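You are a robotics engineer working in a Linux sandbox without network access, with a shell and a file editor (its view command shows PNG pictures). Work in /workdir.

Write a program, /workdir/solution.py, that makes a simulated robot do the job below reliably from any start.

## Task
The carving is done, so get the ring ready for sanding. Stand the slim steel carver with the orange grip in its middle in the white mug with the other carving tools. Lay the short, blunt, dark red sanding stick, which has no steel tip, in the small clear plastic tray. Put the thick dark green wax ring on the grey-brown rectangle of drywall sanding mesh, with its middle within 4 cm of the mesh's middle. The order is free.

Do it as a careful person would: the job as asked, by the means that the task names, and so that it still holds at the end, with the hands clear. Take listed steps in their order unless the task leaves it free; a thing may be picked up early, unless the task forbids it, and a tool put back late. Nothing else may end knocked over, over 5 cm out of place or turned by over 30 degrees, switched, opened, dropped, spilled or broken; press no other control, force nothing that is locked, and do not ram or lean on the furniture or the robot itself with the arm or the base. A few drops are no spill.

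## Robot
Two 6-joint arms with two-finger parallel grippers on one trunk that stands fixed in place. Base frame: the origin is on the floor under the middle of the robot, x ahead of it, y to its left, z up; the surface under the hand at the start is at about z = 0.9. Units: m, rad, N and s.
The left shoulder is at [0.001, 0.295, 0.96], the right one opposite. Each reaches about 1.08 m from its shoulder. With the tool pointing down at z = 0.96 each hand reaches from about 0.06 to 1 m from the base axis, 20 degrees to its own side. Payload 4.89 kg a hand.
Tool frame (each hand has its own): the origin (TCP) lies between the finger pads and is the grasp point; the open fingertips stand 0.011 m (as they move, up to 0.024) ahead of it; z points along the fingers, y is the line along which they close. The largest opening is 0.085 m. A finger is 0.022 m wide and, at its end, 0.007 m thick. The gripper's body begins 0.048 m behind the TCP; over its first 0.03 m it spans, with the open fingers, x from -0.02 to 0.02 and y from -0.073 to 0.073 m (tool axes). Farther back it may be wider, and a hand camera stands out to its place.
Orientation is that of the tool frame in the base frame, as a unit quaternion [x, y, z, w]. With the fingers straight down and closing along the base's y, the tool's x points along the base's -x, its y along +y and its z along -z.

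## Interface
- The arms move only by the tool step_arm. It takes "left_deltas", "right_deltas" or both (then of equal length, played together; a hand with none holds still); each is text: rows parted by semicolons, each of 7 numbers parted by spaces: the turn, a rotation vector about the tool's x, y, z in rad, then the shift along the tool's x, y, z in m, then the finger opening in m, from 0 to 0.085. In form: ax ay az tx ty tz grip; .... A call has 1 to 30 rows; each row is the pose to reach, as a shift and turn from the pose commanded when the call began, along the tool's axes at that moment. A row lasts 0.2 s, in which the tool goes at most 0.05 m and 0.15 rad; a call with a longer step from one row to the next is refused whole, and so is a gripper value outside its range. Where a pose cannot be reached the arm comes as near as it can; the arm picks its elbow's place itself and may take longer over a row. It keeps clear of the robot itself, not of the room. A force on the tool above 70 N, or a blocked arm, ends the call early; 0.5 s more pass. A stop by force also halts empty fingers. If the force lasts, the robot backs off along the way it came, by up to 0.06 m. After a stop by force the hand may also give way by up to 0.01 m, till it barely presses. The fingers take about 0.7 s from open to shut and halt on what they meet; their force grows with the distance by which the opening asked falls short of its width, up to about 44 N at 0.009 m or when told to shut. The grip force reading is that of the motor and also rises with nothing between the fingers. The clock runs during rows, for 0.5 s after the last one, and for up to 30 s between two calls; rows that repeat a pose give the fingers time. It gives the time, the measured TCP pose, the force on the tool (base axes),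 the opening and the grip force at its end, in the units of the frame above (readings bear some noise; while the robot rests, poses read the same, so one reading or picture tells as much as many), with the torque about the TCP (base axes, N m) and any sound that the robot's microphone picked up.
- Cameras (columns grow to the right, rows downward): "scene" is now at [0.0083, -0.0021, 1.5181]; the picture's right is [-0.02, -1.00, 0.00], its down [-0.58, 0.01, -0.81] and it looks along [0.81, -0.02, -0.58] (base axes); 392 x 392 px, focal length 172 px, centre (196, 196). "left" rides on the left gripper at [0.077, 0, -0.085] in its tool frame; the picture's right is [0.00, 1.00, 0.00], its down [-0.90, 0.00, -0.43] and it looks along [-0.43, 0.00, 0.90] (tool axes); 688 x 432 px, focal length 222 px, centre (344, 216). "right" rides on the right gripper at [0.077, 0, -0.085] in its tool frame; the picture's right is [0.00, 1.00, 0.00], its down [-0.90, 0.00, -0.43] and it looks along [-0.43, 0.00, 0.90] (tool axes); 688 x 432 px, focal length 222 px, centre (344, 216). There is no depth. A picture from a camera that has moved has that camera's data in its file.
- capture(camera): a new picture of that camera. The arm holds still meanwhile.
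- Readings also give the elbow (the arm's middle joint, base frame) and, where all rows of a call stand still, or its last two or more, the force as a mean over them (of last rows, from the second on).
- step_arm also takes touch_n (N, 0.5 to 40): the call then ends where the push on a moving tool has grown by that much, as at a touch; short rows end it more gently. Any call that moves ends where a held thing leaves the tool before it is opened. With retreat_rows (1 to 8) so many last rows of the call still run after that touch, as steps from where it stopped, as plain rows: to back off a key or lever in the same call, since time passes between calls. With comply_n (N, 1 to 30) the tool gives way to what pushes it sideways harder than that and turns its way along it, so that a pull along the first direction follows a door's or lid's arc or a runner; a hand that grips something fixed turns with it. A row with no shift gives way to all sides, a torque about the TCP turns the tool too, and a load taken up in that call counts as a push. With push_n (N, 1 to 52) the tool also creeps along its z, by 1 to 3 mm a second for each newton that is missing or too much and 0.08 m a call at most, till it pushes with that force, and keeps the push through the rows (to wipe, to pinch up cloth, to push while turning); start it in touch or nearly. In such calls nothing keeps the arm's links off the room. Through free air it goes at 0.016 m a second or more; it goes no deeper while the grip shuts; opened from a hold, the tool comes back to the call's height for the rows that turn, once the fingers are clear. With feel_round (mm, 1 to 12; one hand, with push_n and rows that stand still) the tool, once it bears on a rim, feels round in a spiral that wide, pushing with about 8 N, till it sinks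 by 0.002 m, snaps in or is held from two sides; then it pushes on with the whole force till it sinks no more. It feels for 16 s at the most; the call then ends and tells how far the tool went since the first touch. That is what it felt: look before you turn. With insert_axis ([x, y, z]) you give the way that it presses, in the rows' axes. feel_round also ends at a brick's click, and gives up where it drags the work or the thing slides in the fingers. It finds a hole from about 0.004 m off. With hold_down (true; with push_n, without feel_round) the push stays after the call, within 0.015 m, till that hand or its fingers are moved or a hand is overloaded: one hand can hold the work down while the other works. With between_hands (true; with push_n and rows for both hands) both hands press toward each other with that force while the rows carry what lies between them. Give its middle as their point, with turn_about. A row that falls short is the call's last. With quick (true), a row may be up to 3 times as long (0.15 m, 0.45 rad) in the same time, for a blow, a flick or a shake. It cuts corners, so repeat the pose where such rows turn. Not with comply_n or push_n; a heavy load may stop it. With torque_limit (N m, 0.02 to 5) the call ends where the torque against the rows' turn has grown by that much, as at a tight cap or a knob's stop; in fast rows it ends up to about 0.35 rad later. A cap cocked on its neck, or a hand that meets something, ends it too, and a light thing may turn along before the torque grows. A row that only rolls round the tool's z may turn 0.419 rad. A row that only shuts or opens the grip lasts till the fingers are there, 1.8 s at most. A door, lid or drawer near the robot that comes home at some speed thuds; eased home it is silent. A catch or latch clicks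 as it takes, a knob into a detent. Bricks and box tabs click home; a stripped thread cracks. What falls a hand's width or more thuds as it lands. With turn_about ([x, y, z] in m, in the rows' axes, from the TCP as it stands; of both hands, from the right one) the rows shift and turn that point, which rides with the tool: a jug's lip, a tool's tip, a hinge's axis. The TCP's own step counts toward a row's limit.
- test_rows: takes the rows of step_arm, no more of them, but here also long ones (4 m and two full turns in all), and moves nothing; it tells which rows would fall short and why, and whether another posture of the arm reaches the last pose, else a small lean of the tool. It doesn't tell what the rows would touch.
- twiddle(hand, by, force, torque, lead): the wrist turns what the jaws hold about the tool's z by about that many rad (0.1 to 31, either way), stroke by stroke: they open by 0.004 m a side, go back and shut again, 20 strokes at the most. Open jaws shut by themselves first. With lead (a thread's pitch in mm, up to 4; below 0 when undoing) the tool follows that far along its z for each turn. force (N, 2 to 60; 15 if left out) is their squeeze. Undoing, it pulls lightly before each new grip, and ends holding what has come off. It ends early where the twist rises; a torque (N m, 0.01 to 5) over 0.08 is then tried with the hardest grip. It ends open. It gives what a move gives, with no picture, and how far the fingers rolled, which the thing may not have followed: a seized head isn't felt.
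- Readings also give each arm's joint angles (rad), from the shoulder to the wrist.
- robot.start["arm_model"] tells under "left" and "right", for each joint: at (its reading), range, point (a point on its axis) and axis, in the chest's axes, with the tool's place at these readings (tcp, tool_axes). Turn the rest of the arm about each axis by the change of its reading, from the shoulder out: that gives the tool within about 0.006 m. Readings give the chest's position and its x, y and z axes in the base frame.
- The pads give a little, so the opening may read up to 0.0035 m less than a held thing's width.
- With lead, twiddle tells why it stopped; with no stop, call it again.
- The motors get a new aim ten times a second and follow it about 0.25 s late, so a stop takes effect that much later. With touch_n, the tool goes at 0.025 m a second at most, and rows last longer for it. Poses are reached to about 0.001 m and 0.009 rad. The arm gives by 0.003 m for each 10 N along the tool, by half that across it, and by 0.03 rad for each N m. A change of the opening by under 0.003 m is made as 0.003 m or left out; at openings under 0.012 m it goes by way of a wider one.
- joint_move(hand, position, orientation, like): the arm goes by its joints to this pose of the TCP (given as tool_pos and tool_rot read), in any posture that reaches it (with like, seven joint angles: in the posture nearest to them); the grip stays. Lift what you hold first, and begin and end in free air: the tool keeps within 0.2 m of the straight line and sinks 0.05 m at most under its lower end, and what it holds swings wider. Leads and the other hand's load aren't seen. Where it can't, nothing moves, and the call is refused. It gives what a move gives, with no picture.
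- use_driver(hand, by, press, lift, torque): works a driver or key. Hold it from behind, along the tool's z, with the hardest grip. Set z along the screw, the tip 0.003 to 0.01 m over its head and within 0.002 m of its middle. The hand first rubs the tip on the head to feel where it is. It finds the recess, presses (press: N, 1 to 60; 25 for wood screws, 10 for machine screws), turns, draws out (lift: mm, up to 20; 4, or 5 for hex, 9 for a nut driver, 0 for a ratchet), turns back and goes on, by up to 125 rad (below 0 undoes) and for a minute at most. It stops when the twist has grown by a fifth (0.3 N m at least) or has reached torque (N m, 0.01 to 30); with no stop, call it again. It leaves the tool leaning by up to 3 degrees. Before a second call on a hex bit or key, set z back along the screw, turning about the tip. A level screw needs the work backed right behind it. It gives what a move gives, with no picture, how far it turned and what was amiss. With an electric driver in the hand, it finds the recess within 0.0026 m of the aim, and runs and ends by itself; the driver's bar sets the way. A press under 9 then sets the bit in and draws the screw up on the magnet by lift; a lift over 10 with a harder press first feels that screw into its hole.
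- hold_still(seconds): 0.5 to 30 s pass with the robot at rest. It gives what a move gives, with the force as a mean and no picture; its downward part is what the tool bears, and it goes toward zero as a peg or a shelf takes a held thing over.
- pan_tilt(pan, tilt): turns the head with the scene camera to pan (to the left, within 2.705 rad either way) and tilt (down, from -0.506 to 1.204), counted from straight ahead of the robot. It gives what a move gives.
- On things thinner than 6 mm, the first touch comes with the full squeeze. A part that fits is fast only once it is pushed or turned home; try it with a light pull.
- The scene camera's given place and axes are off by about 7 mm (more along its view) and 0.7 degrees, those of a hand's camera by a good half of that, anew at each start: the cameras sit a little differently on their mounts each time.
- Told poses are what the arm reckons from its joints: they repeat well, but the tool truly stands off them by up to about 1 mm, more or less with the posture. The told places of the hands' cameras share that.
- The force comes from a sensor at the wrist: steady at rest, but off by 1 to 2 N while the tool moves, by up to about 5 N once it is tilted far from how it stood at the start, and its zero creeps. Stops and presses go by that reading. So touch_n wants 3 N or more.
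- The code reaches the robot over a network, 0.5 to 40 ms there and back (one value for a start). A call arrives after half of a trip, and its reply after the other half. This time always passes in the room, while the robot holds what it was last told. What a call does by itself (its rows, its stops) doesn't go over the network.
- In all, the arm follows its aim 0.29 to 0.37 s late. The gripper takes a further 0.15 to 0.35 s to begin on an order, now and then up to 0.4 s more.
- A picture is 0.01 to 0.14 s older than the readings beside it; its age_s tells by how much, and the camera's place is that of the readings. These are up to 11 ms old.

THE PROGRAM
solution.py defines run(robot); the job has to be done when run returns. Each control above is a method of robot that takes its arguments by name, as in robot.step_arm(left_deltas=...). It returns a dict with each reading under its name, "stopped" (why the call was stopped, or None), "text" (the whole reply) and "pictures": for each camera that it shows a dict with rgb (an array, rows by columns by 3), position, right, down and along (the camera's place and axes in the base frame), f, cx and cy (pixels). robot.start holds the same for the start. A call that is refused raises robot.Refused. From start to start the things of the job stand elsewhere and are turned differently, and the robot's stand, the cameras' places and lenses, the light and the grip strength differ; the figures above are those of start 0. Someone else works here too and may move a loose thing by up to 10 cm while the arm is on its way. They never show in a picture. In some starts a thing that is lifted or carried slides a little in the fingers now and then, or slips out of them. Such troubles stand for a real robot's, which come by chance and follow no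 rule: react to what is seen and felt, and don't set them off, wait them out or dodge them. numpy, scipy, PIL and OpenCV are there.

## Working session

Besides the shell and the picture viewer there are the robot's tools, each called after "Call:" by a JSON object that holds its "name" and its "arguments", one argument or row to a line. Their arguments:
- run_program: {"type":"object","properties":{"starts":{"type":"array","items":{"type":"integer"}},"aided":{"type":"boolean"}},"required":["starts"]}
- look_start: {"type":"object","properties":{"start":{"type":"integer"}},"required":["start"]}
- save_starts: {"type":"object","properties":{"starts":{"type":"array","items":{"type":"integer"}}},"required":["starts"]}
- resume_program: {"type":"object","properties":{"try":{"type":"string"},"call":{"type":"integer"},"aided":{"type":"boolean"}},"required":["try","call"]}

Start 0 reads:
t: 0.0
left_tool_pos: [0.4682, 0.0772, 1.186]
left_tool_rot: [0.0, 1.0, 0.0, 0.0]
left_wrist_force: [0.0, 0.0, 0.0]
left_torque: [0.0, 0.0, 0.0]
left_finger_gap: 0.0852
left_gripper_force: 0.1
left_joint angles: [0.445, 0.063, 0.0, 1.396, 1.457, 1.571, 0.445]
left_elbow: [0.0809, 0.4019, 1.3839]
right_tool_pos: [0.4484, -0.336, 1.2367]
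right_tool_rot: [0.0, 1.0, -0.001, -0.001]
right_wrist_force: [0.0, 0.0, 0.0]
right_torque: [0.0, 0.0, 0.0]
right_finger_gap: 0.0852
right_gripper_force: 0.0
right_joint angles: [-0.131, -0.244, 0.0, 1.541, 1.295, 1.573, -0.129]
right_elbow: [-0.041, -0.4001, 1.3721]
chest position: [0.0001, 0.0001, 0.9602]
chest axes: [[1.0, 0.0002, 0.0], [-0.0002, 1.0, 0.0], [0.0, 0.0, 1.0]]
head pan, tilt: [-0.023, 0.621]
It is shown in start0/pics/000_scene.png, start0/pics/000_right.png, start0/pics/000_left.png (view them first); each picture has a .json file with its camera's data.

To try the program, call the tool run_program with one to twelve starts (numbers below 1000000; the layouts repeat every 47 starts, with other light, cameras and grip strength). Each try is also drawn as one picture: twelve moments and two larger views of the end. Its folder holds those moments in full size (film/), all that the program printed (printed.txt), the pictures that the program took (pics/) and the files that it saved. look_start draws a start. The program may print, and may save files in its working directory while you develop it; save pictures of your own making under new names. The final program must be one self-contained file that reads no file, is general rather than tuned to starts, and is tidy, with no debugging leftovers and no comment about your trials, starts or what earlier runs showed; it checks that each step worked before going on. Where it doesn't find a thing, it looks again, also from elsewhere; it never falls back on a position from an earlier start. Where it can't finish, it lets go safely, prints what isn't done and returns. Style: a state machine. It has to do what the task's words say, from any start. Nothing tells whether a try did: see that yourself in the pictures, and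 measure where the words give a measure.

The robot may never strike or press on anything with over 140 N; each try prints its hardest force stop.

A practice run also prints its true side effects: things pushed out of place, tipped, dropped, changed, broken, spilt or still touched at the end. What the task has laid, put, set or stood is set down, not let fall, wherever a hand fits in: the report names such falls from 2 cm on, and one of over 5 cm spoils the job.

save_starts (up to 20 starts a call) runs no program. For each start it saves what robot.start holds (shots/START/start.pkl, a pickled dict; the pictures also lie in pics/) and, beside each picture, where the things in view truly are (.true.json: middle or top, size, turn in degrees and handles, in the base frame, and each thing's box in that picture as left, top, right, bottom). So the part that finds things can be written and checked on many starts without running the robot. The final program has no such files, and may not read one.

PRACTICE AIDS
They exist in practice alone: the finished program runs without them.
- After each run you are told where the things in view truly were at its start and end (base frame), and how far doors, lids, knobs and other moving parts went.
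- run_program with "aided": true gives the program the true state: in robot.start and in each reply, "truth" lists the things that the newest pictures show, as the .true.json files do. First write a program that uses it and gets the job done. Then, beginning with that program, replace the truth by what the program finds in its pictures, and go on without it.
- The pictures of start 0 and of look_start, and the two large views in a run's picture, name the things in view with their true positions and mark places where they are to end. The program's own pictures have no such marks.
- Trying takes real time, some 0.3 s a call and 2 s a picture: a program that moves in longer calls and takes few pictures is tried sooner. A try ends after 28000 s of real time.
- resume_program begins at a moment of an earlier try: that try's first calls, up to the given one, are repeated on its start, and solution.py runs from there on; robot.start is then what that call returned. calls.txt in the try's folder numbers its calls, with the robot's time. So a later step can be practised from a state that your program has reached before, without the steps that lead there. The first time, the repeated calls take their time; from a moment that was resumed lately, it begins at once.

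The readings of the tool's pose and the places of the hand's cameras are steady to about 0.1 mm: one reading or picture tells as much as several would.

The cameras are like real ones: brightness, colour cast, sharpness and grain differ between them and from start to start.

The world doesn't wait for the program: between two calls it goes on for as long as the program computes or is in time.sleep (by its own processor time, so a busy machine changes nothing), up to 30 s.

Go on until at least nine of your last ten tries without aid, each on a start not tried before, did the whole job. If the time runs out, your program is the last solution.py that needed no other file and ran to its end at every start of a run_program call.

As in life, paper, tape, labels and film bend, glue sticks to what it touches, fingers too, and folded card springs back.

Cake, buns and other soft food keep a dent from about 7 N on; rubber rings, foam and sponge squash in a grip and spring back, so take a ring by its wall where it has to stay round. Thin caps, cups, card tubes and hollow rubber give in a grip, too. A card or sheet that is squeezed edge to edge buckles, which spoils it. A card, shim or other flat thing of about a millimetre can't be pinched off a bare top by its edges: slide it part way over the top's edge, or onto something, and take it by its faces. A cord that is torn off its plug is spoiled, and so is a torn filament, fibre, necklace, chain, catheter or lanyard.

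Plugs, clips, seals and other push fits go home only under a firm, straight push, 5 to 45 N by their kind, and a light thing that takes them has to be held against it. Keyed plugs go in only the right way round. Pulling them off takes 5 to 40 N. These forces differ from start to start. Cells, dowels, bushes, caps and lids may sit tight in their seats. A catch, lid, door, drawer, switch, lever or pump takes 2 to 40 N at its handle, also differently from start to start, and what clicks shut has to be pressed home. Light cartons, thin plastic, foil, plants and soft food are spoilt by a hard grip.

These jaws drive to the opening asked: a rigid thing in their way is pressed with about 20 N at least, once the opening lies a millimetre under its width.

```bash
cd /workdir; ls -laR . | head -50; cat start0/pics/*.json; nproc; python3 -c "import cv2, numpy, scipy; print(cv2.__version__, numpy.__version__, scipy.__version__)"
```

```text
.:
total 16
drwxr-xr-x  4 agent agent 4096 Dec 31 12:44 .
drwxr-xr-x 22 root  root  4096 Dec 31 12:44 ..
drwxr-xr-x  2 agent agent 4096 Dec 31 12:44 pics
drwxr-xr-x  3 agent agent 4096 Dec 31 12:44 start0

./pics:
total 8
drwxr-xr-x 2 agent agent 4096 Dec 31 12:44 .
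drwxr-xr-x 4 agent agent 4096 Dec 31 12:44 ..

./start0:
total 12
drwxr-xr-x 3 agent agent 4096 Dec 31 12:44 .
drwxr-xr-x 4 agent agent 4096 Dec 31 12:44 ..
drwxr-xr-x 2 agent agent 4096 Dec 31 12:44 pics

./start0/pics:
total 1180
drwxr-xr-x 2 agent agent   4096 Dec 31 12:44 .
drwxr-xr-x 3 agent agent   4096 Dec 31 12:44 ..
-rw-r--r-- 1 agent agent    194 Jan  1  1970 000_left.json
-rw-r--r-- 1 agent agent 464605 Jan  1  1970 000_left.png
-rw-r--r-- 1 agent agent    198 Jan  1  1970 000_right.json
-rw-r--r-- 1 agent agent 481380 Jan  1  1970 000_right.png
-rw-r--r-- 1 agent agent    200 Jan  1  1970 000_scene.json
-rw-r--r-- 1 agent agent 235312 Jan  1  1970 000_scene.png
{"position": [0.3911, 0.0775, 1.2705], "right": [-0.001, 1.0, 0.0011], "down": [0.9025, 0.0003, 0.4307], "along": [0.4307, 0.0014, -0.9025], "f": 222.0, "cx": 344.0, "cy": 216.0, "age_s": 0.021}{"position": [0.3722, -0.3355, 1.3217], "right": [0.0003, 1.0, -0.0002], "down": [0.9027, -0.0002, 0.4303], "along": [0.4303, -0.0002, -0.9027], "f": 222.0, "cx": 344.0, "cy": 216.0, "age_s": 0.023}{"position": [0.0083, -0.0021, 1.5181], "right": [-0.0218, -0.9998, 0.0], "down": [-0.5824, 0.0127, -0.8128], "along": [0.8126, -0.0177, -0.5826], "f": 172.0, "cx": 196.0, "cy": 196.0, "age_s": 0.031}2
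4.12.0 2.3.5 1.16.1
```

View /workdir/start0/pics/000_scene.png

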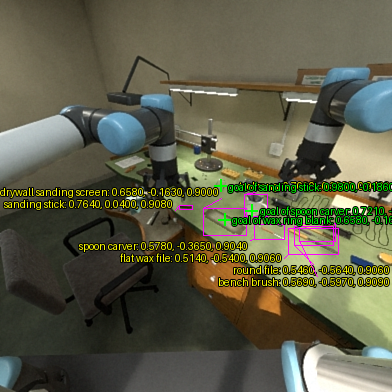

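View /workdir/start0/pics/000_right.png

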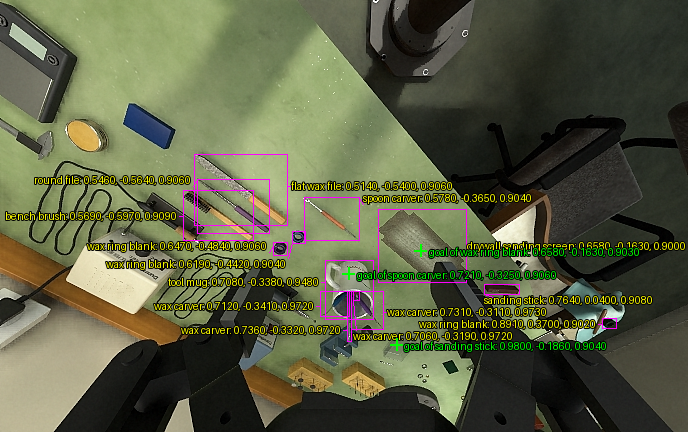

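View /workdir/start0/pics/000_left.png

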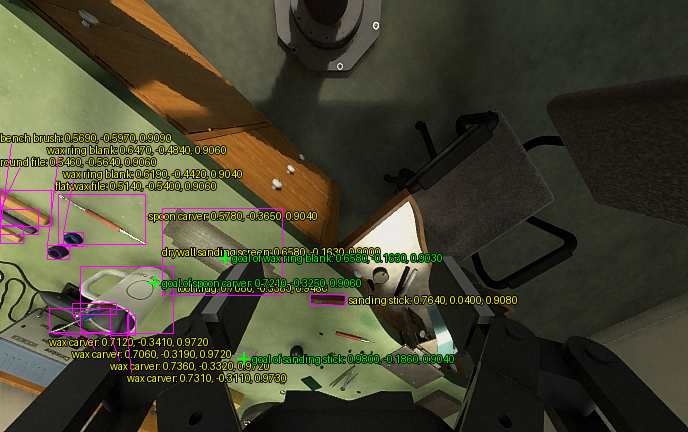

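Call:
{"name": "save_starts", "arguments": {
  "starts": [0,1,2,3,4,5,6,7,8,9,10,11,12,13,14,15,16,17,18,19]
}}

```text
shots/0: start.pkl, pics/000_scene.true.json, pics/000_right.true.json, pics/000_left.true.json
shots/1: start.pkl, pics/000_scene.true.json, pics/000_right.true.json, pics/000_left.true.json
shots/2: start.pkl, pics/000_scene.true.json, pics/000_right.true.json, pics/000_left.true.json
shots/3: start.pkl, pics/000_scene.true.json, pics/000_right.true.json, pics/000_left.true.json
shots/4: start.pkl, pics/000_scene.true.json, pics/000_right.true.json, pics/000_left.true.json
shots/5: start.pkl, pics/000_scene.true.json, pics/000_right.true.json, pics/000_left.true.json
shots/6: start.pkl, pics/000_scene.true.json, pics/000_right.true.json, pics/000_left.true.json
shots/7: start.pkl, pics/000_scene.true.json, pics/000_right.true.json, pics/000_left.true.json
shots/8: start.pkl, pics/000_scene.true.json, pics/000_right.true.json, pics/000_left.true.json
shots/9: start.pkl, pics/000_scene.true.json, pics/000_right.true.json, pics/000_left.true.json
shots/10: start.pkl, pics/000_scene.true.json, pics/000_right.true.json, pics/000_left.true.json
shots/11: start.pkl, pics/000_scene.true.json, pics/000_right.true.json, pics/000_left.true.json
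shots/12: start.pkl, pics/000_scene.true.json, pics/000_right.true.json, pics/000_left.true.json
shots/13: start.pkl, pics/000_scene.true.json, pics/000_right.true.json, pics/000_left.true.json
shots/14: start.pkl, pics/000_scene.true.json, pics/000_right.true.json, pics/000_left.true.json
shots/15: start.pkl, pics/000_scene.true.json, pics/000_right.true.json, pics/000_left.true.json
shots/16: start.pkl, pics/000_scene.true.json, pics/000_right.true.json, pics/000_left.true.json
shots/17: start.pkl, pics/000_scene.true.json, pics/000_right.true.json, pics/000_left.true.json
shots/18: start.pkl, pics/000_scene.true.json, pics/000_right.true.json, pics/000_left.true.json
shots/19: start.pkl, pics/000_scene.true.json, pics/000_right.true.json, pics/000_left.true.json
```

```bash
cd /workdir; ls -R shots/0; cat shots/0/pics/000_right.true.json; echo; cat shots/0/pics/000_scene.true.json; echo; python3 -c "
import pickle
d=pickle.load(open('shots/0/start.pkl','rb'))
for k,v in d.items():
    if k!='pictures': print(k, repr(v))
for k,v in d['pictures'].items(): print(k, {a:(b if a!='rgb' else (b.shape,b.dtype)) for a,b in v.items()})
"
```

```text
shots/0:
pics
start.pkl

shots/0/pics:
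000_left.json
000_left.png
000_left.true.json
000_right.json
000_right.png
000_right.true.json
000_scene.json
000_scene.png
000_scene.true.json
{"time_s": 0.0, "things": [{"name": "spoon carver", "centre": [0.578, -0.365, 0.904], "size": [0.151, 0.007, 0.007], "yaw": -131.0, "tilt": 0, "foot_top_z": [0.9, 0.907], "box": [304, 197, 359, 240]}, {"name": "mug", "top": [0.721, -0.325, 0.906], "size": [0.053, 0.053], "yaw": -135.0}, {"name": "sanding stick", "centre": [0.764, 0.04, 0.908], "size": [0.012, 0.074, 0.016], "yaw": 176.0, "tilt": 0, "foot_top_z": [0.9, 0.916], "box": [484, 284, 519, 294]}, {"name": "clear box", "top": [0.98, -0.186, 0.904], "size": [0.084, 0.054], "yaw": 159.0}, {"name": "wax ring blank", "centre": [0.891, 0.37, 0.902], "size": [0.027, 0.026, 0.012], "yaw": -115.0, "tilt": 0, "foot_top_z": [0.896, 0.908], "box": [602, 318, 616, 328]}, {"name": "drywall sanding screen", "centre": [0.658, -0.163, 0.9], "corners": [[0.605, -0.27, 0.9], [0.762, -0.102, 0.9], [0.711, -0.055, 0.9], [0.554, -0.223, 0.9]], "top_z": 0.9, "own_corners": [[0.686, -0.063, 0.9], [0.561, -0.198, 0.9], [0.629, -0.262, 0.9], [0.754, -0.127, 0.9]], "lies_open": 1.0, "box": [378, 209, 466, 282]}, {"name": "wax carver", "centre": [0.712, -0.341, 0.972], "size": [0.013, 0.01, 0.155], "yaw": -121.0, "tilt": 33, "foot_top_z": [0.903, 1.041], "box": [320, 291, 349, 316]}, {"name": "wax carver", "centre": [0.706, -0.319, 0.972], "size": [0.01, 0.01, 0.154], "yaw": -116.0, "tilt": 33, "foot_top_z": [0.904, 1.041], "box": [353, 291, 359, 300]}, {"name": "flat wax file", "centre": [0.514, -0.54, 0.906], "size": [0.202, 0.017, 0.013], "yaw": -133.0, "tilt": 0, "foot_top_z": [0.9, 0.913], "box": [194, 154, 287, 225]}, {"name": "wax ring blank", "centre": [0.619, -0.442, 0.904], "size": [0.027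, 0.026, 0.008], "yaw": -135.0, "tilt": 0, "foot_top_z": [0.9, 0.908], "box": [292, 231, 305, 243]}, {"name": "wax carver", "centre": [0.736, -0.332, 0.972], "size": [0.01, 0.01, 0.154], "yaw": -115.0, "tilt": 33, "foot_top_z": [0.904, 1.04], "box": [347, 291, 351, 341]}, {"name": "wax carver", "centre": [0.731, -0.311, 0.973], "size": [0.01, 0.01, 0.154], "yaw": -117.0, "tilt": 32, "foot_top_z": [0.904, 1.041], "box": [351, 291, 383, 329]}, {"name": "tool mug", "centre": [0.708, -0.338, 0.948], "size": [0.119, 0.08, 0.096], "yaw": -135.0, "tilt": 0, "foot_top_z": [0.9, 0.996], "handles": [[0.671, -0.375, 0.955]], "box": [325, 260, 373, 319]}, {"name": "round file", "centre": [0.546, -0.564, 0.906], "size": [0.165, 0.011, 0.011], "yaw": -134.0, "tilt": 0, "foot_top_z": [0.9, 0.911], "box": [197, 179, 269, 233]}, {"name": "wax ring blank", "centre": [0.647, -0.484, 0.906], "size": [0.027, 0.026, 0.012], "yaw": -135.0, "tilt": 0, "foot_top_z": [0.9, 0.912], "box": [273, 242, 287, 255]}, {"name": "bench brush", "centre": [0.569, -0.597, 0.909], "size": [0.15, 0.014, 0.019], "yaw": -135.0, "tilt": 180, "foot_top_z": [0.9, 0.919], "box": [183, 190, 253, 240]}]}
{"time_s": 0.0, "things": [{"name": "spoon carver", "centre": [0.578, -0.365, 0.904], "size": [0.151, 0.007, 0.007], "yaw": -131.0, "tilt": 0, "foot_top_z": [0.9, 0.907], "box": [254, 224, 284, 239]}, {"name": "mug", "top": [0.721, -0.325, 0.906], "size": [0.053, 0.053], "yaw": -135.0}, {"name": "sanding stick", "centre": [0.764, 0.04, 0.908], "size": [0.012, 0.074, 0.016], "yaw": 176.0, "tilt": 0, "foot_top_z": [0.9, 0.916], "box": [179, 205, 192, 209]}, {"name": "clear box", "top": [0.98, -0.186, 0.904], "size": [0.084, 0.054], "yaw": 159.0}, {"name": "wax ring blank", "centre": [0.891, 0.37, 0.902], "size": [0.027,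 0.026, 0.012], "yaw": -115.0, "tilt": 0, "foot_top_z": [0.896, 0.908]}, {"name": "drywall sanding screen", "centre": [0.658, -0.163, 0.9], "corners": [[0.605, -0.27, 0.9], [0.762, -0.102, 0.9], [0.711, -0.055, 0.9], [0.554, -0.223, 0.9]], "top_z": 0.9, "own_corners": [[0.686, -0.063, 0.9], [0.561, -0.198, 0.9], [0.629, -0.262, 0.9], [0.754, -0.127, 0.9]], "lies_open": 1.0, "box": [203, 208, 246, 235]}, {"name": "wax carver", "centre": [0.712, -0.341, 0.972], "size": [0.013, 0.01, 0.155], "yaw": -121.0, "tilt": 33, "foot_top_z": [0.903, 1.041]}, {"name": "wax carver", "centre": [0.706, -0.319, 0.972], "size": [0.01, 0.01, 0.154], "yaw": -116.0, "tilt": 33, "foot_top_z": [0.904, 1.041]}, {"name": "flat wax file", "centre": [0.514, -0.54, 0.906], "size": [0.202, 0.017, 0.013], "yaw": -133.0, "tilt": 0, "foot_top_z": [0.9, 0.913], "box": [288, 228, 338, 254]}, {"name": "wax ring blank", "centre": [0.619, -0.442, 0.904], "size": [0.027, 0.026, 0.008], "yaw": -135.0, "tilt": 0, "foot_top_z": [0.9, 0.908]}, {"name": "wax carver", "centre": [0.736, -0.332, 0.972], "size": [0.01, 0.01, 0.154], "yaw": -115.0, "tilt": 33, "foot_top_z": [0.904, 1.04]}, {"name": "wax carver", "centre": [0.731, -0.311, 0.973], "size": [0.01, 0.01, 0.154], "yaw": -117.0, "tilt": 32, "foot_top_z": [0.904, 1.041]}, {"name": "tool mug", "centre": [0.708, -0.338, 0.948], "size": [0.119, 0.08, 0.096], "yaw": -135.0, "tilt": 0, "foot_top_z": [0.9, 0.996], "handles": [[0.671, -0.375, 0.955]], "box": [244, 194, 267, 216]}, {"name": "round file", "centre": [0.546, -0.564, 0.906], "size": [0.165, 0.011, 0.011], "yaw": -134.0, "tilt": 0, "foot_top_z": [0.9, 0.911], "box": [294, 226, 333, 245]}, {"name": "wax ring blank", "centre": [0.647, -0.484, 0.906], "size": [0.027, 0.026, 0.012], "yaw": -135.0, "tilt": 0, "foot_top_z":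 [0.9, 0.912]}, {"name": "bench brush", "centre": [0.569, -0.597, 0.909], "size": [0.15, 0.014, 0.019], "yaw": -135.0, "tilt": 180, "foot_top_z": [0.9, 0.919], "box": [299, 223, 335, 241]}]}
stopped None
text 't: 0.0\nleft_tool_pos: [0.4682, 0.0772, 1.186]\nleft_tool_rot: [0.0, 1.0, 0.0, 0.0]\nleft_wrist_force: [0.0, 0.0, 0.0]\nleft_torque: [0.0, 0.0, 0.0]\nleft_finger_gap: 0.0852\nleft_gripper_force: 0.1\nleft_joint angles: [0.445, 0.063, 0.0, 1.396, 1.457, 1.571, 0.445]\nleft_elbow: [0.0809, 0.4019, 1.3839]\nright_tool_pos: [0.4484, -0.336, 1.2367]\nright_tool_rot: [0.0, 1.0, -0.001, -0.001]\nright_wrist_force: [0.0, 0.0, 0.0]\nright_torque: [0.0, 0.0, 0.0]\nright_finger_gap: 0.0852\nright_gripper_force: 0.0\nright_joint angles: [-0.131, -0.244, 0.0, 1.541, 1.295, 1.573, -0.129]\nright_elbow: [-0.041, -0.4001, 1.3721]\nchest position: [0.0001, 0.0001, 0.9602]\nchest axes: [[1.0, 0.0002, 0.0], [-0.0002, 1.0, 0.0], [0.0, 0.0, 1.0]]\nhead pan, tilt: [-0.023, 0.621]'
t 0.0
left_tool_pos [0.4682, 0.0772, 1.186]
left_tool_rot [0.0, 1.0, 0.0, 0.0]
left_wrist_force [0.0, 0.0, 0.0]
left_torque [0.0, 0.0, 0.0]
left_finger_gap 0.0852
left_gripper_force 0.1
left_joint angles [0.445, 0.063, 0.0, 1.396, 1.457, 1.571, 0.445]
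left_elbow [0.0809, 0.4019, 1.3839]
right_tool_pos [0.4484, -0.336, 1.2367]
right_tool_rot [0.0, 1.0, -0.001, -0.001]
right_wrist_force [0.0, 0.0, 0.0]
right_torque [0.0, 0.0, 0.0]
right_finger_gap 0.0852
right_gripper_force 0.0
right_joint angles [-0.131, -0.244, 0.0, 1.541, 1.295, 1.573, -0.129]
right_elbow [-0.041, -0.4001, 1.3721]
chest position [0.0001, 0.0001, 0.9602]
chest axes [[1.0, 0.0002, 0.0], [-0.0002, 1.0, 0.0], [0.0, 0.0, 1.0]]
head pan, tilt [-0.023, 0.621]
arm_model {'left': {'at': [0.44454, 0.06248, 0.0, 1.39626, 1.45822, 1.5708, 0.44471], 'range': [[-2.96706, 2.96706], [-1.65806, 1.95477], [0.0, 0.0], [0.03491, 2.86234], [-1.15192, 4.76475], [-2.96706, 2.96706], [-3.05433, 3.05433]], 'point': [[0.06, 0.42, 0.0], [0.0007, 0.2954, 0.0], [0.0007, 0.2954, 0.0], [0.081, 0.4023, 0.4242], [0.4327, 0.2347, 0.468], [0.378, 0.1201, 0.468], [0.4683, 0.0771, 0.3679]], 'axis': [[0.0, 0.0, -1.0], [0.43, 0.9028, 0.0], [0.0, 0.0, 0.0], [0.43, 0.9028, 0.0], [-0.43, -0.9028, 0.0], [0.9028, -0.43, -0.0006], [0.0006, -0.0003, 1.0]], 'slides': [False, False, False, False, False, False, False], 'tcp': [0.4682, 0.0771, 0.2259], 'tool_axes': [[-1.0, -0.0002, 0.0006], [-0.0002, 1.0, 0.0003], [-0.0006, 0.0003, -1.0]]}, 'right': {'at': [-0.13055, -0.24452, 0.0, 1.54043, 1.29521, 1.57184, -0.1295], 'range': [[-2.96706, 2.96706], [-1.65806, 1.95477], [0.0, 0.0], [0.03491, 2.86234], [-1.15192, 4.76475], [-2.96706, 2.96706], [-3.05433, 3.05433]], 'point': [[0.06, -0.42, 0.0], [0.078, -0.2832, 0.0], [0.078, -0.2832, 0.0], [-0.0411, -0.3997, 0.4124], [0.333, -0.4488, 0.5187], [0.3495, -0.3229, 0.5187], [0.4486, -0.336, 0.4186]], 'axis': [[0.0, 0.0, 1.0], [0.1302, 0.9915, 0.0], [0.0, 0.0, 0.0], [0.1302, 0.9915, 0.0], [-0.1302, -0.9915, 0.0], [-0.9915, 0.1302, 0.0008], [-0.0009, -0.001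, -1.0]], 'slides': [False, False, False, False, False, False, False], 'tcp': [0.4485, -0.3361, 0.2766], 'tool_axes': [[-1.0, 0.001, 0.0009], [0.001, 1.0, -0.001], [-0.0009, -0.001, -1.0]]}}
scene {'position': array([ 0.0083, -0.0021,  1.5181]), 'right': array([-0.0218, -0.9998,  0.    ]), 'down': array([-0.5824,  0.0127, -0.8128]), 'along': array([ 0.8126, -0.0177, -0.5826]), 'f': 172.0, 'cx': 196.0, 'cy': 196.0, 'age_s': 0.031, 'rgb': ((392, 392, 3), dtype('uint8'))}
right {'position': array([ 0.3722, -0.3355,  1.3217]), 'right': array([ 3.e-04,  1.e+00, -2.e-04]), 'down': array([ 9.027e-01, -2.000e-04,  4.303e-01]), 'along': array([ 4.303e-01, -2.000e-04, -9.027e-01]), 'f': 222.0, 'cx': 344.0, 'cy': 216.0, 'age_s': 0.023, 'rgb': ((432, 688, 3), dtype('uint8'))}
left {'position': array([0.3911, 0.0775, 1.2705]), 'right': array([-0.001 ,  1.    ,  0.0011]), 'down': array([9.025e-01, 3.000e-04, 4.307e-01]), 'along': array([ 0.4307,  0.0014, -0.9025]), 'f': 222.0, 'cx': 344.0, 'cy': 216.0, 'age_s': 0.021, 'rgb': ((432, 688, 3), dtype('uint8'))}
```

Call:
{"name": "save_starts", "arguments": {
  "starts": [20,21,22,23,24,25,26,27,28,29,30,31,32,33,34,35,36,37,38,39]
}}

```text
shots/20: start.pkl, pics/000_scene.true.json, pics/000_right.true.json, pics/000_left.true.json
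shots/21: start.pkl, pics/000_scene.true.json, pics/000_right.true.json, pics/000_left.true.json
shots/22: start.pkl, pics/000_scene.true.json, pics/000_right.true.json, pics/000_left.true.json
shots/23: start.pkl, pics/000_scene.true.json, pics/000_right.true.json, pics/000_left.true.json
shots/24: start.pkl, pics/000_scene.true.json, pics/000_right.true.json, pics/000_left.true.json
shots/25: start.pkl, pics/000_scene.true.json, pics/000_right.true.json, pics/000_left.true.json
shots/26: start.pkl, pics/000_scene.true.json, pics/000_right.true.json, pics/000_left.true.json
shots/27: start.pkl, pics/000_scene.true.json, pics/000_right.true.json, pics/000_left.true.json
shots/28: start.pkl, pics/000_scene.true.json, pics/000_right.true.json, pics/000_left.true.json
shots/29: start.pkl, pics/000_scene.true.json, pics/000_right.true.json, pics/000_left.true.json
shots/30: start.pkl, pics/000_scene.true.json, pics/000_right.true.json, pics/000_left.true.json
shots/31: start.pkl, pics/000_scene.true.json, pics/000_right.true.json, pics/000_left.true.json
shots/32: start.pkl, pics/000_scene.true.json, pics/000_right.true.json, pics/000_left.true.json
shots/33: start.pkl, pics/000_scene.true.json, pics/000_right.true.json, pics/000_left.true.json
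shots/34: start.pkl, pics/000_scene.true.json, pics/000_right.true.json, pics/000_left.true.json
shots/35: start.pkl, pics/000_scene.true.json, pics/000_right.true.json, pics/000_left.true.json
shots/36: start.pkl, pics/000_scene.true.json, pics/000_right.true.json, pics/000_left.true.json
shots/37: start.pkl, pics/000_scene.true.json, pics/000_right.true.json, pics/000_left.true.json
shots/38: start.pkl, pics/000_scene.true.json, pics/000_right.true.json, pics/000_left.true.json
shots/39: start.pkl, pics/000_scene.true.json, pics/000_right.true.json, pics/000_left.true.json
```

Call:
{"name": "save_starts", "arguments": {
  "starts": [40,41,42,43,44,45,46,47,48,49]
}}

```text
shots/40: start.pkl, pics/000_scene.true.json, pics/000_right.true.json, pics/000_left.true.json
shots/41: start.pkl, pics/000_scene.true.json, pics/000_right.true.json, pics/000_left.true.json
shots/42: start.pkl, pics/000_scene.true.json, pics/000_right.true.json, pics/000_left.true.json
shots/43: start.pkl, pics/000_scene.true.json, pics/000_right.true.json, pics/000_left.true.json
shots/44: start.pkl, pics/000_scene.true.json, pics/000_right.true.json, pics/000_left.true.json
shots/45: start.pkl, pics/000_scene.true.json, pics/000_right.true.json, pics/000_left.true.json
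shots/46: start.pkl, pics/000_scene.true.json, pics/000_right.true.json, pics/000_left.true.json
shots/47: start.pkl, pics/000_scene.true.json, pics/000_right.true.json, pics/000_left.true.json
shots/48: start.pkl, pics/000_scene.true.json, pics/000_right.true.json, pics/000_left.true.json
shots/49: start.pkl, pics/000_scene.true.json, pics/000_right.true.json, pics/000_left.true.json
```

```bash
cd /workdir; mkdir -p dev; cat > dev/summ.py <<'E'
import json,pickle,glob
def things(s):
    out=[]
    for c in ('scene','right','left'):
        for t in json.load(open(f'/workdir/shots/{s}/pics/000_{c}.true.json'))['things']:
            t.pop('box',None)
            if t not in out: out.append(t)
    return out
if __name__=='__main__':
  for s in range(50):
    T=things(s)
    d=pickle.load(open(f'shots/{s}/start.pkl','rb'))
    line=f'{s:2d} '
    for n in ('spoon carver','mug','sanding stick','clear box','drywall sanding screen','wax ring blank'):
        for t in T:
            if t['name']==n:
                p=t.get('centre',t.get('top'))
                line+=f"{n.split()[-1][:4]}({p[0]:.2f},{p[1]:.2f},{p[2]:.3f}|{t.get('yaw',0):.0f}) "
                break
    print(line, [round(x,2) for x in d['left_tool_pos']],[round(x,2) for x in d['right_tool_pos']])
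  print(set(t['name'] for s in range(50) for t in things(s)))
E
python3 dev/summ.py
```

```text
 0 carv(0.58,-0.36,0.904|-131) mug(0.72,-0.33,0.906|-135) stic(0.76,0.04,0.908|176) box(0.98,-0.19,0.904|159) scre(0.66,-0.16,0.900|0) blan(0.89,0.37,0.902|-115)  [0.47, 0.08, 1.19] [0.45, -0.34, 1.24]
 1 carv(0.39,-0.50,0.904|91) mug(0.76,-0.36,0.906|-135) stic(0.82,-0.08,0.908|-108) box(0.89,-0.18,0.904|-89) scre(0.69,-0.20,0.900|0) blan(0.93,0.34,0.902|-115)  [0.39, 0.05, 1.25] [0.5, -0.39, 1.18]
 2 carv(0.56,-0.32,0.904|88) mug(0.79,-0.33,0.906|-135) stic(0.87,-0.02,0.908|141) box(0.90,-0.24,0.904|154) scre(0.73,-0.16,0.900|0) blan(0.96,0.37,0.902|-115)  [0.46, 0.1, 1.19] [0.48, -0.28, 1.23]
 3 carv(0.30,-0.47,0.904|-56) mug(0.72,-0.33,0.906|-135) stic(0.85,-0.05,0.908|-115) box(1.00,-0.20,0.904|179) scre(0.66,-0.16,0.900|0) blan(0.89,0.37,0.902|-115)  [0.46, 0.13, 1.22] [0.43, -0.36, 1.22]
 4 carv(0.53,-0.38,0.904|-129) mug(0.83,-0.36,0.906|-135) stic(0.95,-0.09,0.908|154) box(0.93,-0.24,0.904|93) scre(0.76,-0.20,0.900|0) blan(1.00,0.34,0.902|-115)  [0.38, 0.09, 1.26] [0.59, -0.35, 1.18]
 5 carv(0.43,-0.28,0.904|24) mug(0.79,-0.25,0.906|-135) stic(0.68,0.01,0.908|125) box(0.94,-0.15,0.904|-118) scre(0.73,-0.09,0.900|0) blan(0.96,0.44,0.902|-115)  [0.45, 0.14, 1.22] [0.49, -0.28, 1.2]
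 6 carv(0.59,-0.30,0.904|126) mug(0.79,-0.33,0.906|-135) stic(0.80,0.00,0.908|78) box(0.87,-0.21,0.904|77) scre(0.73,-0.16,0.900|0) blan(0.96,0.37,0.902|-115)  [0.53, 0.17, 1.19] [0.41, -0.23, 1.26]
 7 carv(0.58,-0.39,0.904|143) mug(0.79,-0.33,0.906|-135) stic(0.75,-0.00,0.908|-107) box(1.01,-0.15,0.904|-60) scre(0.73,-0.16,0.900|0) blan(0.96,0.37,0.902|-115)  [0.46, 0.13, 1.19] [0.49, -0.27, 1.21]
 8 carv(0.53,-0.47,0.904|156) mug(0.83,-0.36,0.906|-135) stic(0.89,-0.03,0.908|135) box(1.05,-0.19,0.904|44) scre(0.76,-0.20,0.900|0) blan(1.00,0.34,0.902|-115)  [0.38, 0.06, 1.2] [0.5, -0.39, 1.22]
 9 carv(0.53,-0.35,0.904|-88) mug(0.79,-0.33,0.906|-135) stic(0.98,-0.10,0.908|56) box(0.85,-0.22,0.904|-66) scre(0.73,-0.16,0.900|0) blan(0.96,0.37,0.902|-115)  [0.38, 0.06, 1.26] [0.48, -0.28, 1.19]
10 carv(0.40,-0.35,0.904|-121) mug(0.72,-0.33,0.906|-135) stic(0.82,0.01,0.908|-75) box(0.87,-0.22,0.904|88) scre(0.66,-0.16,0.900|0) blan(0.89,0.37,0.902|-115)  [0.37, 0.1, 1.28] [0.58, -0.39, 1.19]
11 carv(0.54,-0.27,0.904|-157) mug(0.79,-0.33,0.906|-135) stic(0.81,-0.01,0.908|-26) box(0.91,-0.29,0.904|130) scre(0.73,-0.16,0.900|0) blan(0.96,0.37,0.902|-115)  [0.38, 0.1, 1.26] [0.54, -0.4, 1.18]
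12 carv(0.42,-0.36,0.904|-12) mug(0.79,-0.33,0.906|-135) stic(0.81,0.01,0.908|35) box(0.94,-0.39,0.904|-42) scre(0.73,-0.16,0.900|0) blan(0.96,0.37,0.902|-115)  [0.38, 0.07, 1.22] [0.41, -0.25, 1.28]
13 carv(0.56,-0.51,0.904|-140) mug(0.79,-0.40,0.906|-135) stic(0.97,-0.17,0.908|5) box(0.91,-0.27,0.904|-161) scre(0.73,-0.23,0.900|0) blan(0.96,0.30,0.902|-115)  [0.47, 0.09, 1.19] [0.48, -0.43, 1.23]
14 carv(0.61,-0.50,0.904|-162) mug(0.86,-0.33,0.906|-135) stic(0.87,0.05,0.908|-15) box(1.09,-0.21,0.904|-133) scre(0.80,-0.16,0.900|0) blan(1.03,0.37,0.902|-115)  [0.38, 0.07, 1.28] [0.47, -0.31, 1.23]
15 carv(0.57,-0.47,0.904|-22) mug(0.83,-0.36,0.906|-135) stic(0.89,-0.11,0.908|-142) box(0.91,-0.23,0.904|77) scre(0.76,-0.20,0.900|0) blan(1.00,0.34,0.902|-115)  [0.39, 0.05, 1.27] [0.45, -0.34, 1.18]
16 carv(0.48,-0.46,0.904|91) mug(0.83,-0.29,0.906|-135) stic(0.84,0.08,0.908|-37) box(1.02,-0.12,0.904|110) scre(0.76,-0.13,0.900|0) blan(1.00,0.41,0.902|-115)  [0.38, 0.09, 1.27] [0.42, -0.22, 1.27]
17 carv(0.36,-0.45,0.904|57) mug(0.76,-0.36,0.906|-135) stic(0.93,-0.12,0.908|28) box(1.01,-0.22,0.904|-163) scre(0.69,-0.20,0.900|0) blan(0.93,0.34,0.902|-115)  [0.38, 0.07, 1.26] [0.45, -0.33, 1.19]
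18 carv(0.49,-0.22,0.904|-141) mug(0.76,-0.29,0.906|-135) stic(0.79,0.10,0.908|-25) box(0.89,-0.21,0.904|30) scre(0.69,-0.13,0.900|0) blan(0.93,0.41,0.902|-115)  [0.44, 0.18, 1.24] [0.47, -0.3, 1.22]
19 carv(0.55,-0.21,0.904|-101) mug(0.83,-0.29,0.906|-135) stic(0.92,-0.15,0.908|-90) box(1.01,-0.20,0.904|-40) scre(0.76,-0.13,0.900|0) blan(1.00,0.41,0.902|-115)  [0.46, 0.11, 1.18] [0.5, -0.26, 1.22]
20 carv(0.55,-0.34,0.904|82) mug(0.83,-0.29,0.906|-135) stic(0.78,0.00,0.908|-81) box(0.98,-0.18,0.904|-106) scre(0.76,-0.13,0.900|0) blan(1.00,0.41,0.902|-115)  [0.38, 0.08, 1.24] [0.45, -0.33, 1.19]
21 carv(0.50,-0.30,0.904|-21) mug(0.76,-0.36,0.906|-135) stic(0.84,-0.03,0.908|13) box(0.98,-0.22,0.904|-99) scre(0.69,-0.20,0.900|0) blan(0.93,0.34,0.902|-115)  [0.39, 0.04, 1.26] [0.41, -0.24, 1.27]
22 carv(0.48,-0.46,0.904|-95) mug(0.76,-0.36,0.906|-135) stic(0.82,-0.07,0.908|-58) box(0.84,-0.24,0.904|-109) scre(0.69,-0.20,0.900|0) blan(0.93,0.34,0.902|-115)  [0.39, 0.04, 1.19] [0.58, -0.39, 1.19]
23 carv(0.60,-0.29,0.904|-8) mug(0.83,-0.36,0.906|-135) stic(0.87,-0.01,0.908|180) box(1.07,-0.21,0.904|-75) scre(0.76,-0.20,0.900|0) blan(1.00,0.34,0.902|-115)  [0.38, 0.08, 1.26] [0.5, -0.35, 1.23]
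24 carv(0.58,-0.15,0.904|-140) mug(0.83,-0.29,0.906|-135) stic(0.89,0.00,0.908|2) box(1.09,-0.20,0.904|-27) scre(0.76,-0.13,0.900|0) blan(1.00,0.41,0.902|-115)  [0.45, 0.14, 1.21] [0.47, -0.31, 1.24]
25 carv(0.65,-0.40,0.904|-87) mug(0.83,-0.36,0.906|-135) stic(0.90,-0.09,0.908|10) box(0.98,-0.22,0.904|124) scre(0.76,-0.20,0.900|0) blan(1.00,0.34,0.902|-115)  [0.46, 0.11, 1.19] [0.43, -0.35, 1.21]
26 carv(0.63,-0.36,0.904|13) mug(0.86,-0.33,0.906|-135) stic(0.87,0.04,0.908|94) box(1.05,-0.16,0.904|83) scre(0.80,-0.16,0.900|0)  [0.46, 0.09, 1.19] [0.49, -0.28, 1.26]
27 carv(0.42,-0.39,0.904|-174) mug(0.79,-0.26,0.906|-135) stic(0.82,0.09,0.908|-139) box(0.98,-0.10,0.904|-12) scre(0.73,-0.09,0.900|0) blan(0.96,0.44,0.902|-115)  [0.37, 0.13, 1.25] [0.58, -0.32, 1.19]
28 carv(0.45,-0.35,0.904|-117) mug(0.83,-0.29,0.906|-135) stic(0.72,-0.08,0.908|117) box(1.07,-0.15,0.904|-88) scre(0.76,-0.13,0.900|0) blan(1.00,0.41,0.902|-115)  [0.38, 0.06, 1.26] [0.46, -0.31, 1.25]
29 carv(0.48,-0.34,0.904|-146) mug(0.83,-0.29,0.906|-135) stic(0.93,0.04,0.908|149) box(0.97,-0.17,0.904|-26) scre(0.76,-0.13,0.900|0) blan(1.00,0.41,0.902|-115)  [0.46, 0.09, 1.2] [0.43, -0.2, 1.25]
30 carv(0.50,-0.31,0.904|-77) mug(0.72,-0.33,0.906|-135) stic(0.78,-0.08,0.908|-174) box(0.91,-0.22,0.904|68) scre(0.66,-0.16,0.900|0) blan(0.89,0.37,0.902|-115)  [0.46, 0.13, 1.18] [0.53, -0.43, 1.22]
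31 carv(0.46,-0.31,0.904|-34) mug(0.79,-0.25,0.906|-135) stic(0.84,0.01,0.908|-167) box(1.04,-0.18,0.904|-44) scre(0.73,-0.09,0.900|0) blan(0.96,0.44,0.902|-115)  [0.46, 0.1, 1.19] [0.46, -0.31, 1.22]
32 carv(0.43,-0.46,0.904|57) mug(0.79,-0.25,0.906|-135) stic(0.81,0.06,0.908|-104) box(0.99,-0.07,0.904|122) scre(0.73,-0.09,0.900|0) blan(0.96,0.44,0.902|-115)  [0.52, 0.2, 1.19] [0.53, -0.3, 1.17]
33 carv(0.35,-0.43,0.904|133) mug(0.72,-0.33,0.906|-135) stic(0.86,-0.11,0.908|-48) box(0.93,-0.20,0.904|92) scre(0.66,-0.16,0.900|0) blan(0.89,0.37,0.902|-115)  [0.38, 0.07, 1.26] [0.44, -0.35, 1.28]
34 carv(0.49,-0.30,0.904|-105) mug(0.79,-0.33,0.906|-135) stic(0.83,-0.22,0.908|136) box(1.02,-0.23,0.904|137) scre(0.73,-0.16,0.900|0) blan(0.96,0.37,0.902|-115)  [0.39, 0.04, 1.23] [0.47, -0.37, 1.25]
35 carv(0.68,-0.04,0.904|55) mug(0.79,-0.25,0.906|-135) stic(0.89,-0.06,0.908|38) box(0.98,-0.14,0.904|-6) scre(0.73,-0.09,0.900|0) blan(0.96,0.44,0.902|-115)  [0.37, 0.1, 1.28] [0.5, -0.26, 1.22]
36 carv(0.65,-0.04,0.904|39) mug(0.79,-0.25,0.906|-135) stic(0.88,0.06,0.908|126) box(0.92,-0.12,0.904|77) scre(0.73,-0.09,0.900|0) blan(0.96,0.44,0.902|-115)  [0.45, 0.16, 1.25] [0.44, -0.18, 1.26]
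37 carv(0.51,-0.41,0.904|-165) mug(0.72,-0.33,0.906|-135) stic(0.59,-0.09,0.908|93) box(0.96,-0.19,0.904|-1) scre(0.66,-0.16,0.900|0) blan(0.89,0.37,0.902|-115)  [0.47, 0.07, 1.18] [0.51, -0.31, 1.24]
38 carv(0.36,-0.44,0.904|-141) mug(0.76,-0.29,0.906|-135) stic(0.79,-0.01,0.908|-83) box(0.85,-0.15,0.904|106) scre(0.69,-0.13,0.900|0) blan(0.93,0.41,0.902|-115)  [0.38, 0.09, 1.27] [0.51, -0.32, 1.23]
39 carv(0.64,-0.34,0.904|-33) mug(0.83,-0.36,0.906|-135) stic(0.96,-0.12,0.908|58) box(1.07,-0.23,0.904|92) scre(0.76,-0.20,0.900|0) blan(1.00,0.34,0.902|-115)  [0.47, 0.07, 1.18] [0.48, -0.3, 1.21]
40 carv(0.41,-0.35,0.904|-168) mug(0.83,-0.29,0.906|-135) stic(0.84,-0.17,0.908|117) box(1.01,-0.19,0.904|72) scre(0.76,-0.13,0.900|0) blan(1.00,0.41,0.902|-115)  [0.45, 0.14, 1.24] [0.46, -0.33, 1.22]
41 carv(0.44,-0.53,0.904|67) mug(0.72,-0.33,0.906|-135) stic(0.76,0.04,0.908|-156) box(0.99,-0.17,0.904|61) scre(0.66,-0.16,0.900|0) blan(0.89,0.37,0.902|-115)  [0.46, 0.11, 1.21] [0.47, -0.39, 1.18]
42 carv(0.38,-0.45,0.904|-147) mug(0.79,-0.33,0.906|-135) stic(0.78,-0.02,0.908|50) box(1.00,-0.20,0.904|-74) scre(0.73,-0.16,0.900|0) blan(0.96,0.37,0.902|-115)  [0.38, 0.06, 1.25] [0.51, -0.41, 1.19]
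43 carv(0.38,-0.43,0.904|33) mug(0.76,-0.29,0.906|-135) stic(0.78,-0.18,0.908|-52) box(1.02,-0.15,0.904|105) scre(0.69,-0.13,0.900|0) blan(0.93,0.41,0.902|-115)  [0.38, 0.08, 1.24] [0.55, -0.33, 1.17]
44 carv(0.49,-0.33,0.904|16) mug(0.76,-0.29,0.906|-135) stic(0.69,0.01,0.908|69) box(0.91,-0.10,0.904|66) scre(0.69,-0.13,0.900|0) blan(0.93,0.41,0.902|-115)  [0.54, 0.16, 1.18] [0.42, -0.23, 1.27]
45 carv(0.51,-0.41,0.904|101) mug(0.76,-0.36,0.906|-135) stic(0.75,-0.03,0.908|135) box(0.82,-0.25,0.904|-119) scre(0.69,-0.20,0.900|0) blan(0.93,0.34,0.902|-115)  [0.38, 0.08, 1.24] [0.39, -0.27, 1.28]
46 carv(0.39,-0.39,0.904|-108) mug(0.83,-0.29,0.906|-135) stic(0.76,-0.00,0.908|-40) box(0.95,-0.18,0.904|165) scre(0.76,-0.13,0.900|0) blan(1.00,0.41,0.902|-115)  [0.45, 0.14, 1.19] [0.48, -0.3, 1.18]
47 carv(0.58,-0.36,0.904|-131) mug(0.72,-0.33,0.906|-135) stic(0.76,0.04,0.908|176) box(0.98,-0.19,0.904|159) scre(0.66,-0.16,0.900|0) blan(0.89,0.37,0.902|-115)  [0.46, 0.11, 1.2] [0.52, -0.3, 1.21]
48 carv(0.39,-0.50,0.904|91) mug(0.76,-0.36,0.906|-135) stic(0.82,-0.08,0.908|-108) box(0.89,-0.18,0.904|-89) scre(0.69,-0.20,0.900|0) blan(0.93,0.34,0.902|-115)  [0.38, 0.06, 1.22] [0.45, -0.33, 1.25]
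49 carv(0.56,-0.32,0.904|88) mug(0.79,-0.33,0.906|-135) stic(0.87,-0.02,0.908|141) box(0.90,-0.24,0.904|154) scre(0.73,-0.16,0.900|0) blan(0.96,0.37,0.902|-115)  [0.38, 0.1, 1.25] [0.55, -0.34, 1.22]
{'sanding stick', 'spoon carver', 'micromotor handpiece', 'tool mug', 'drywall sanding screen', 'wax ring blank', 'flat wax file', 'bench brush', 'mug', 'wax carver', 'round file', 'wax tablet', 'clear box'}
```

```bash
cd /workdir; python3 -c "
from PIL import Image
im=Image.open('shots/0/pics/000_right.png');im.resize((688*2+344,432*2+216),Image.LANCZOS).save('dev/a.png')
im=Image.open('shots/0/pics/000_scene.png');im.resize((392*3,392*3),Image.LANCZOS).save('dev/b.png')
"
```

```text
(no output)
```

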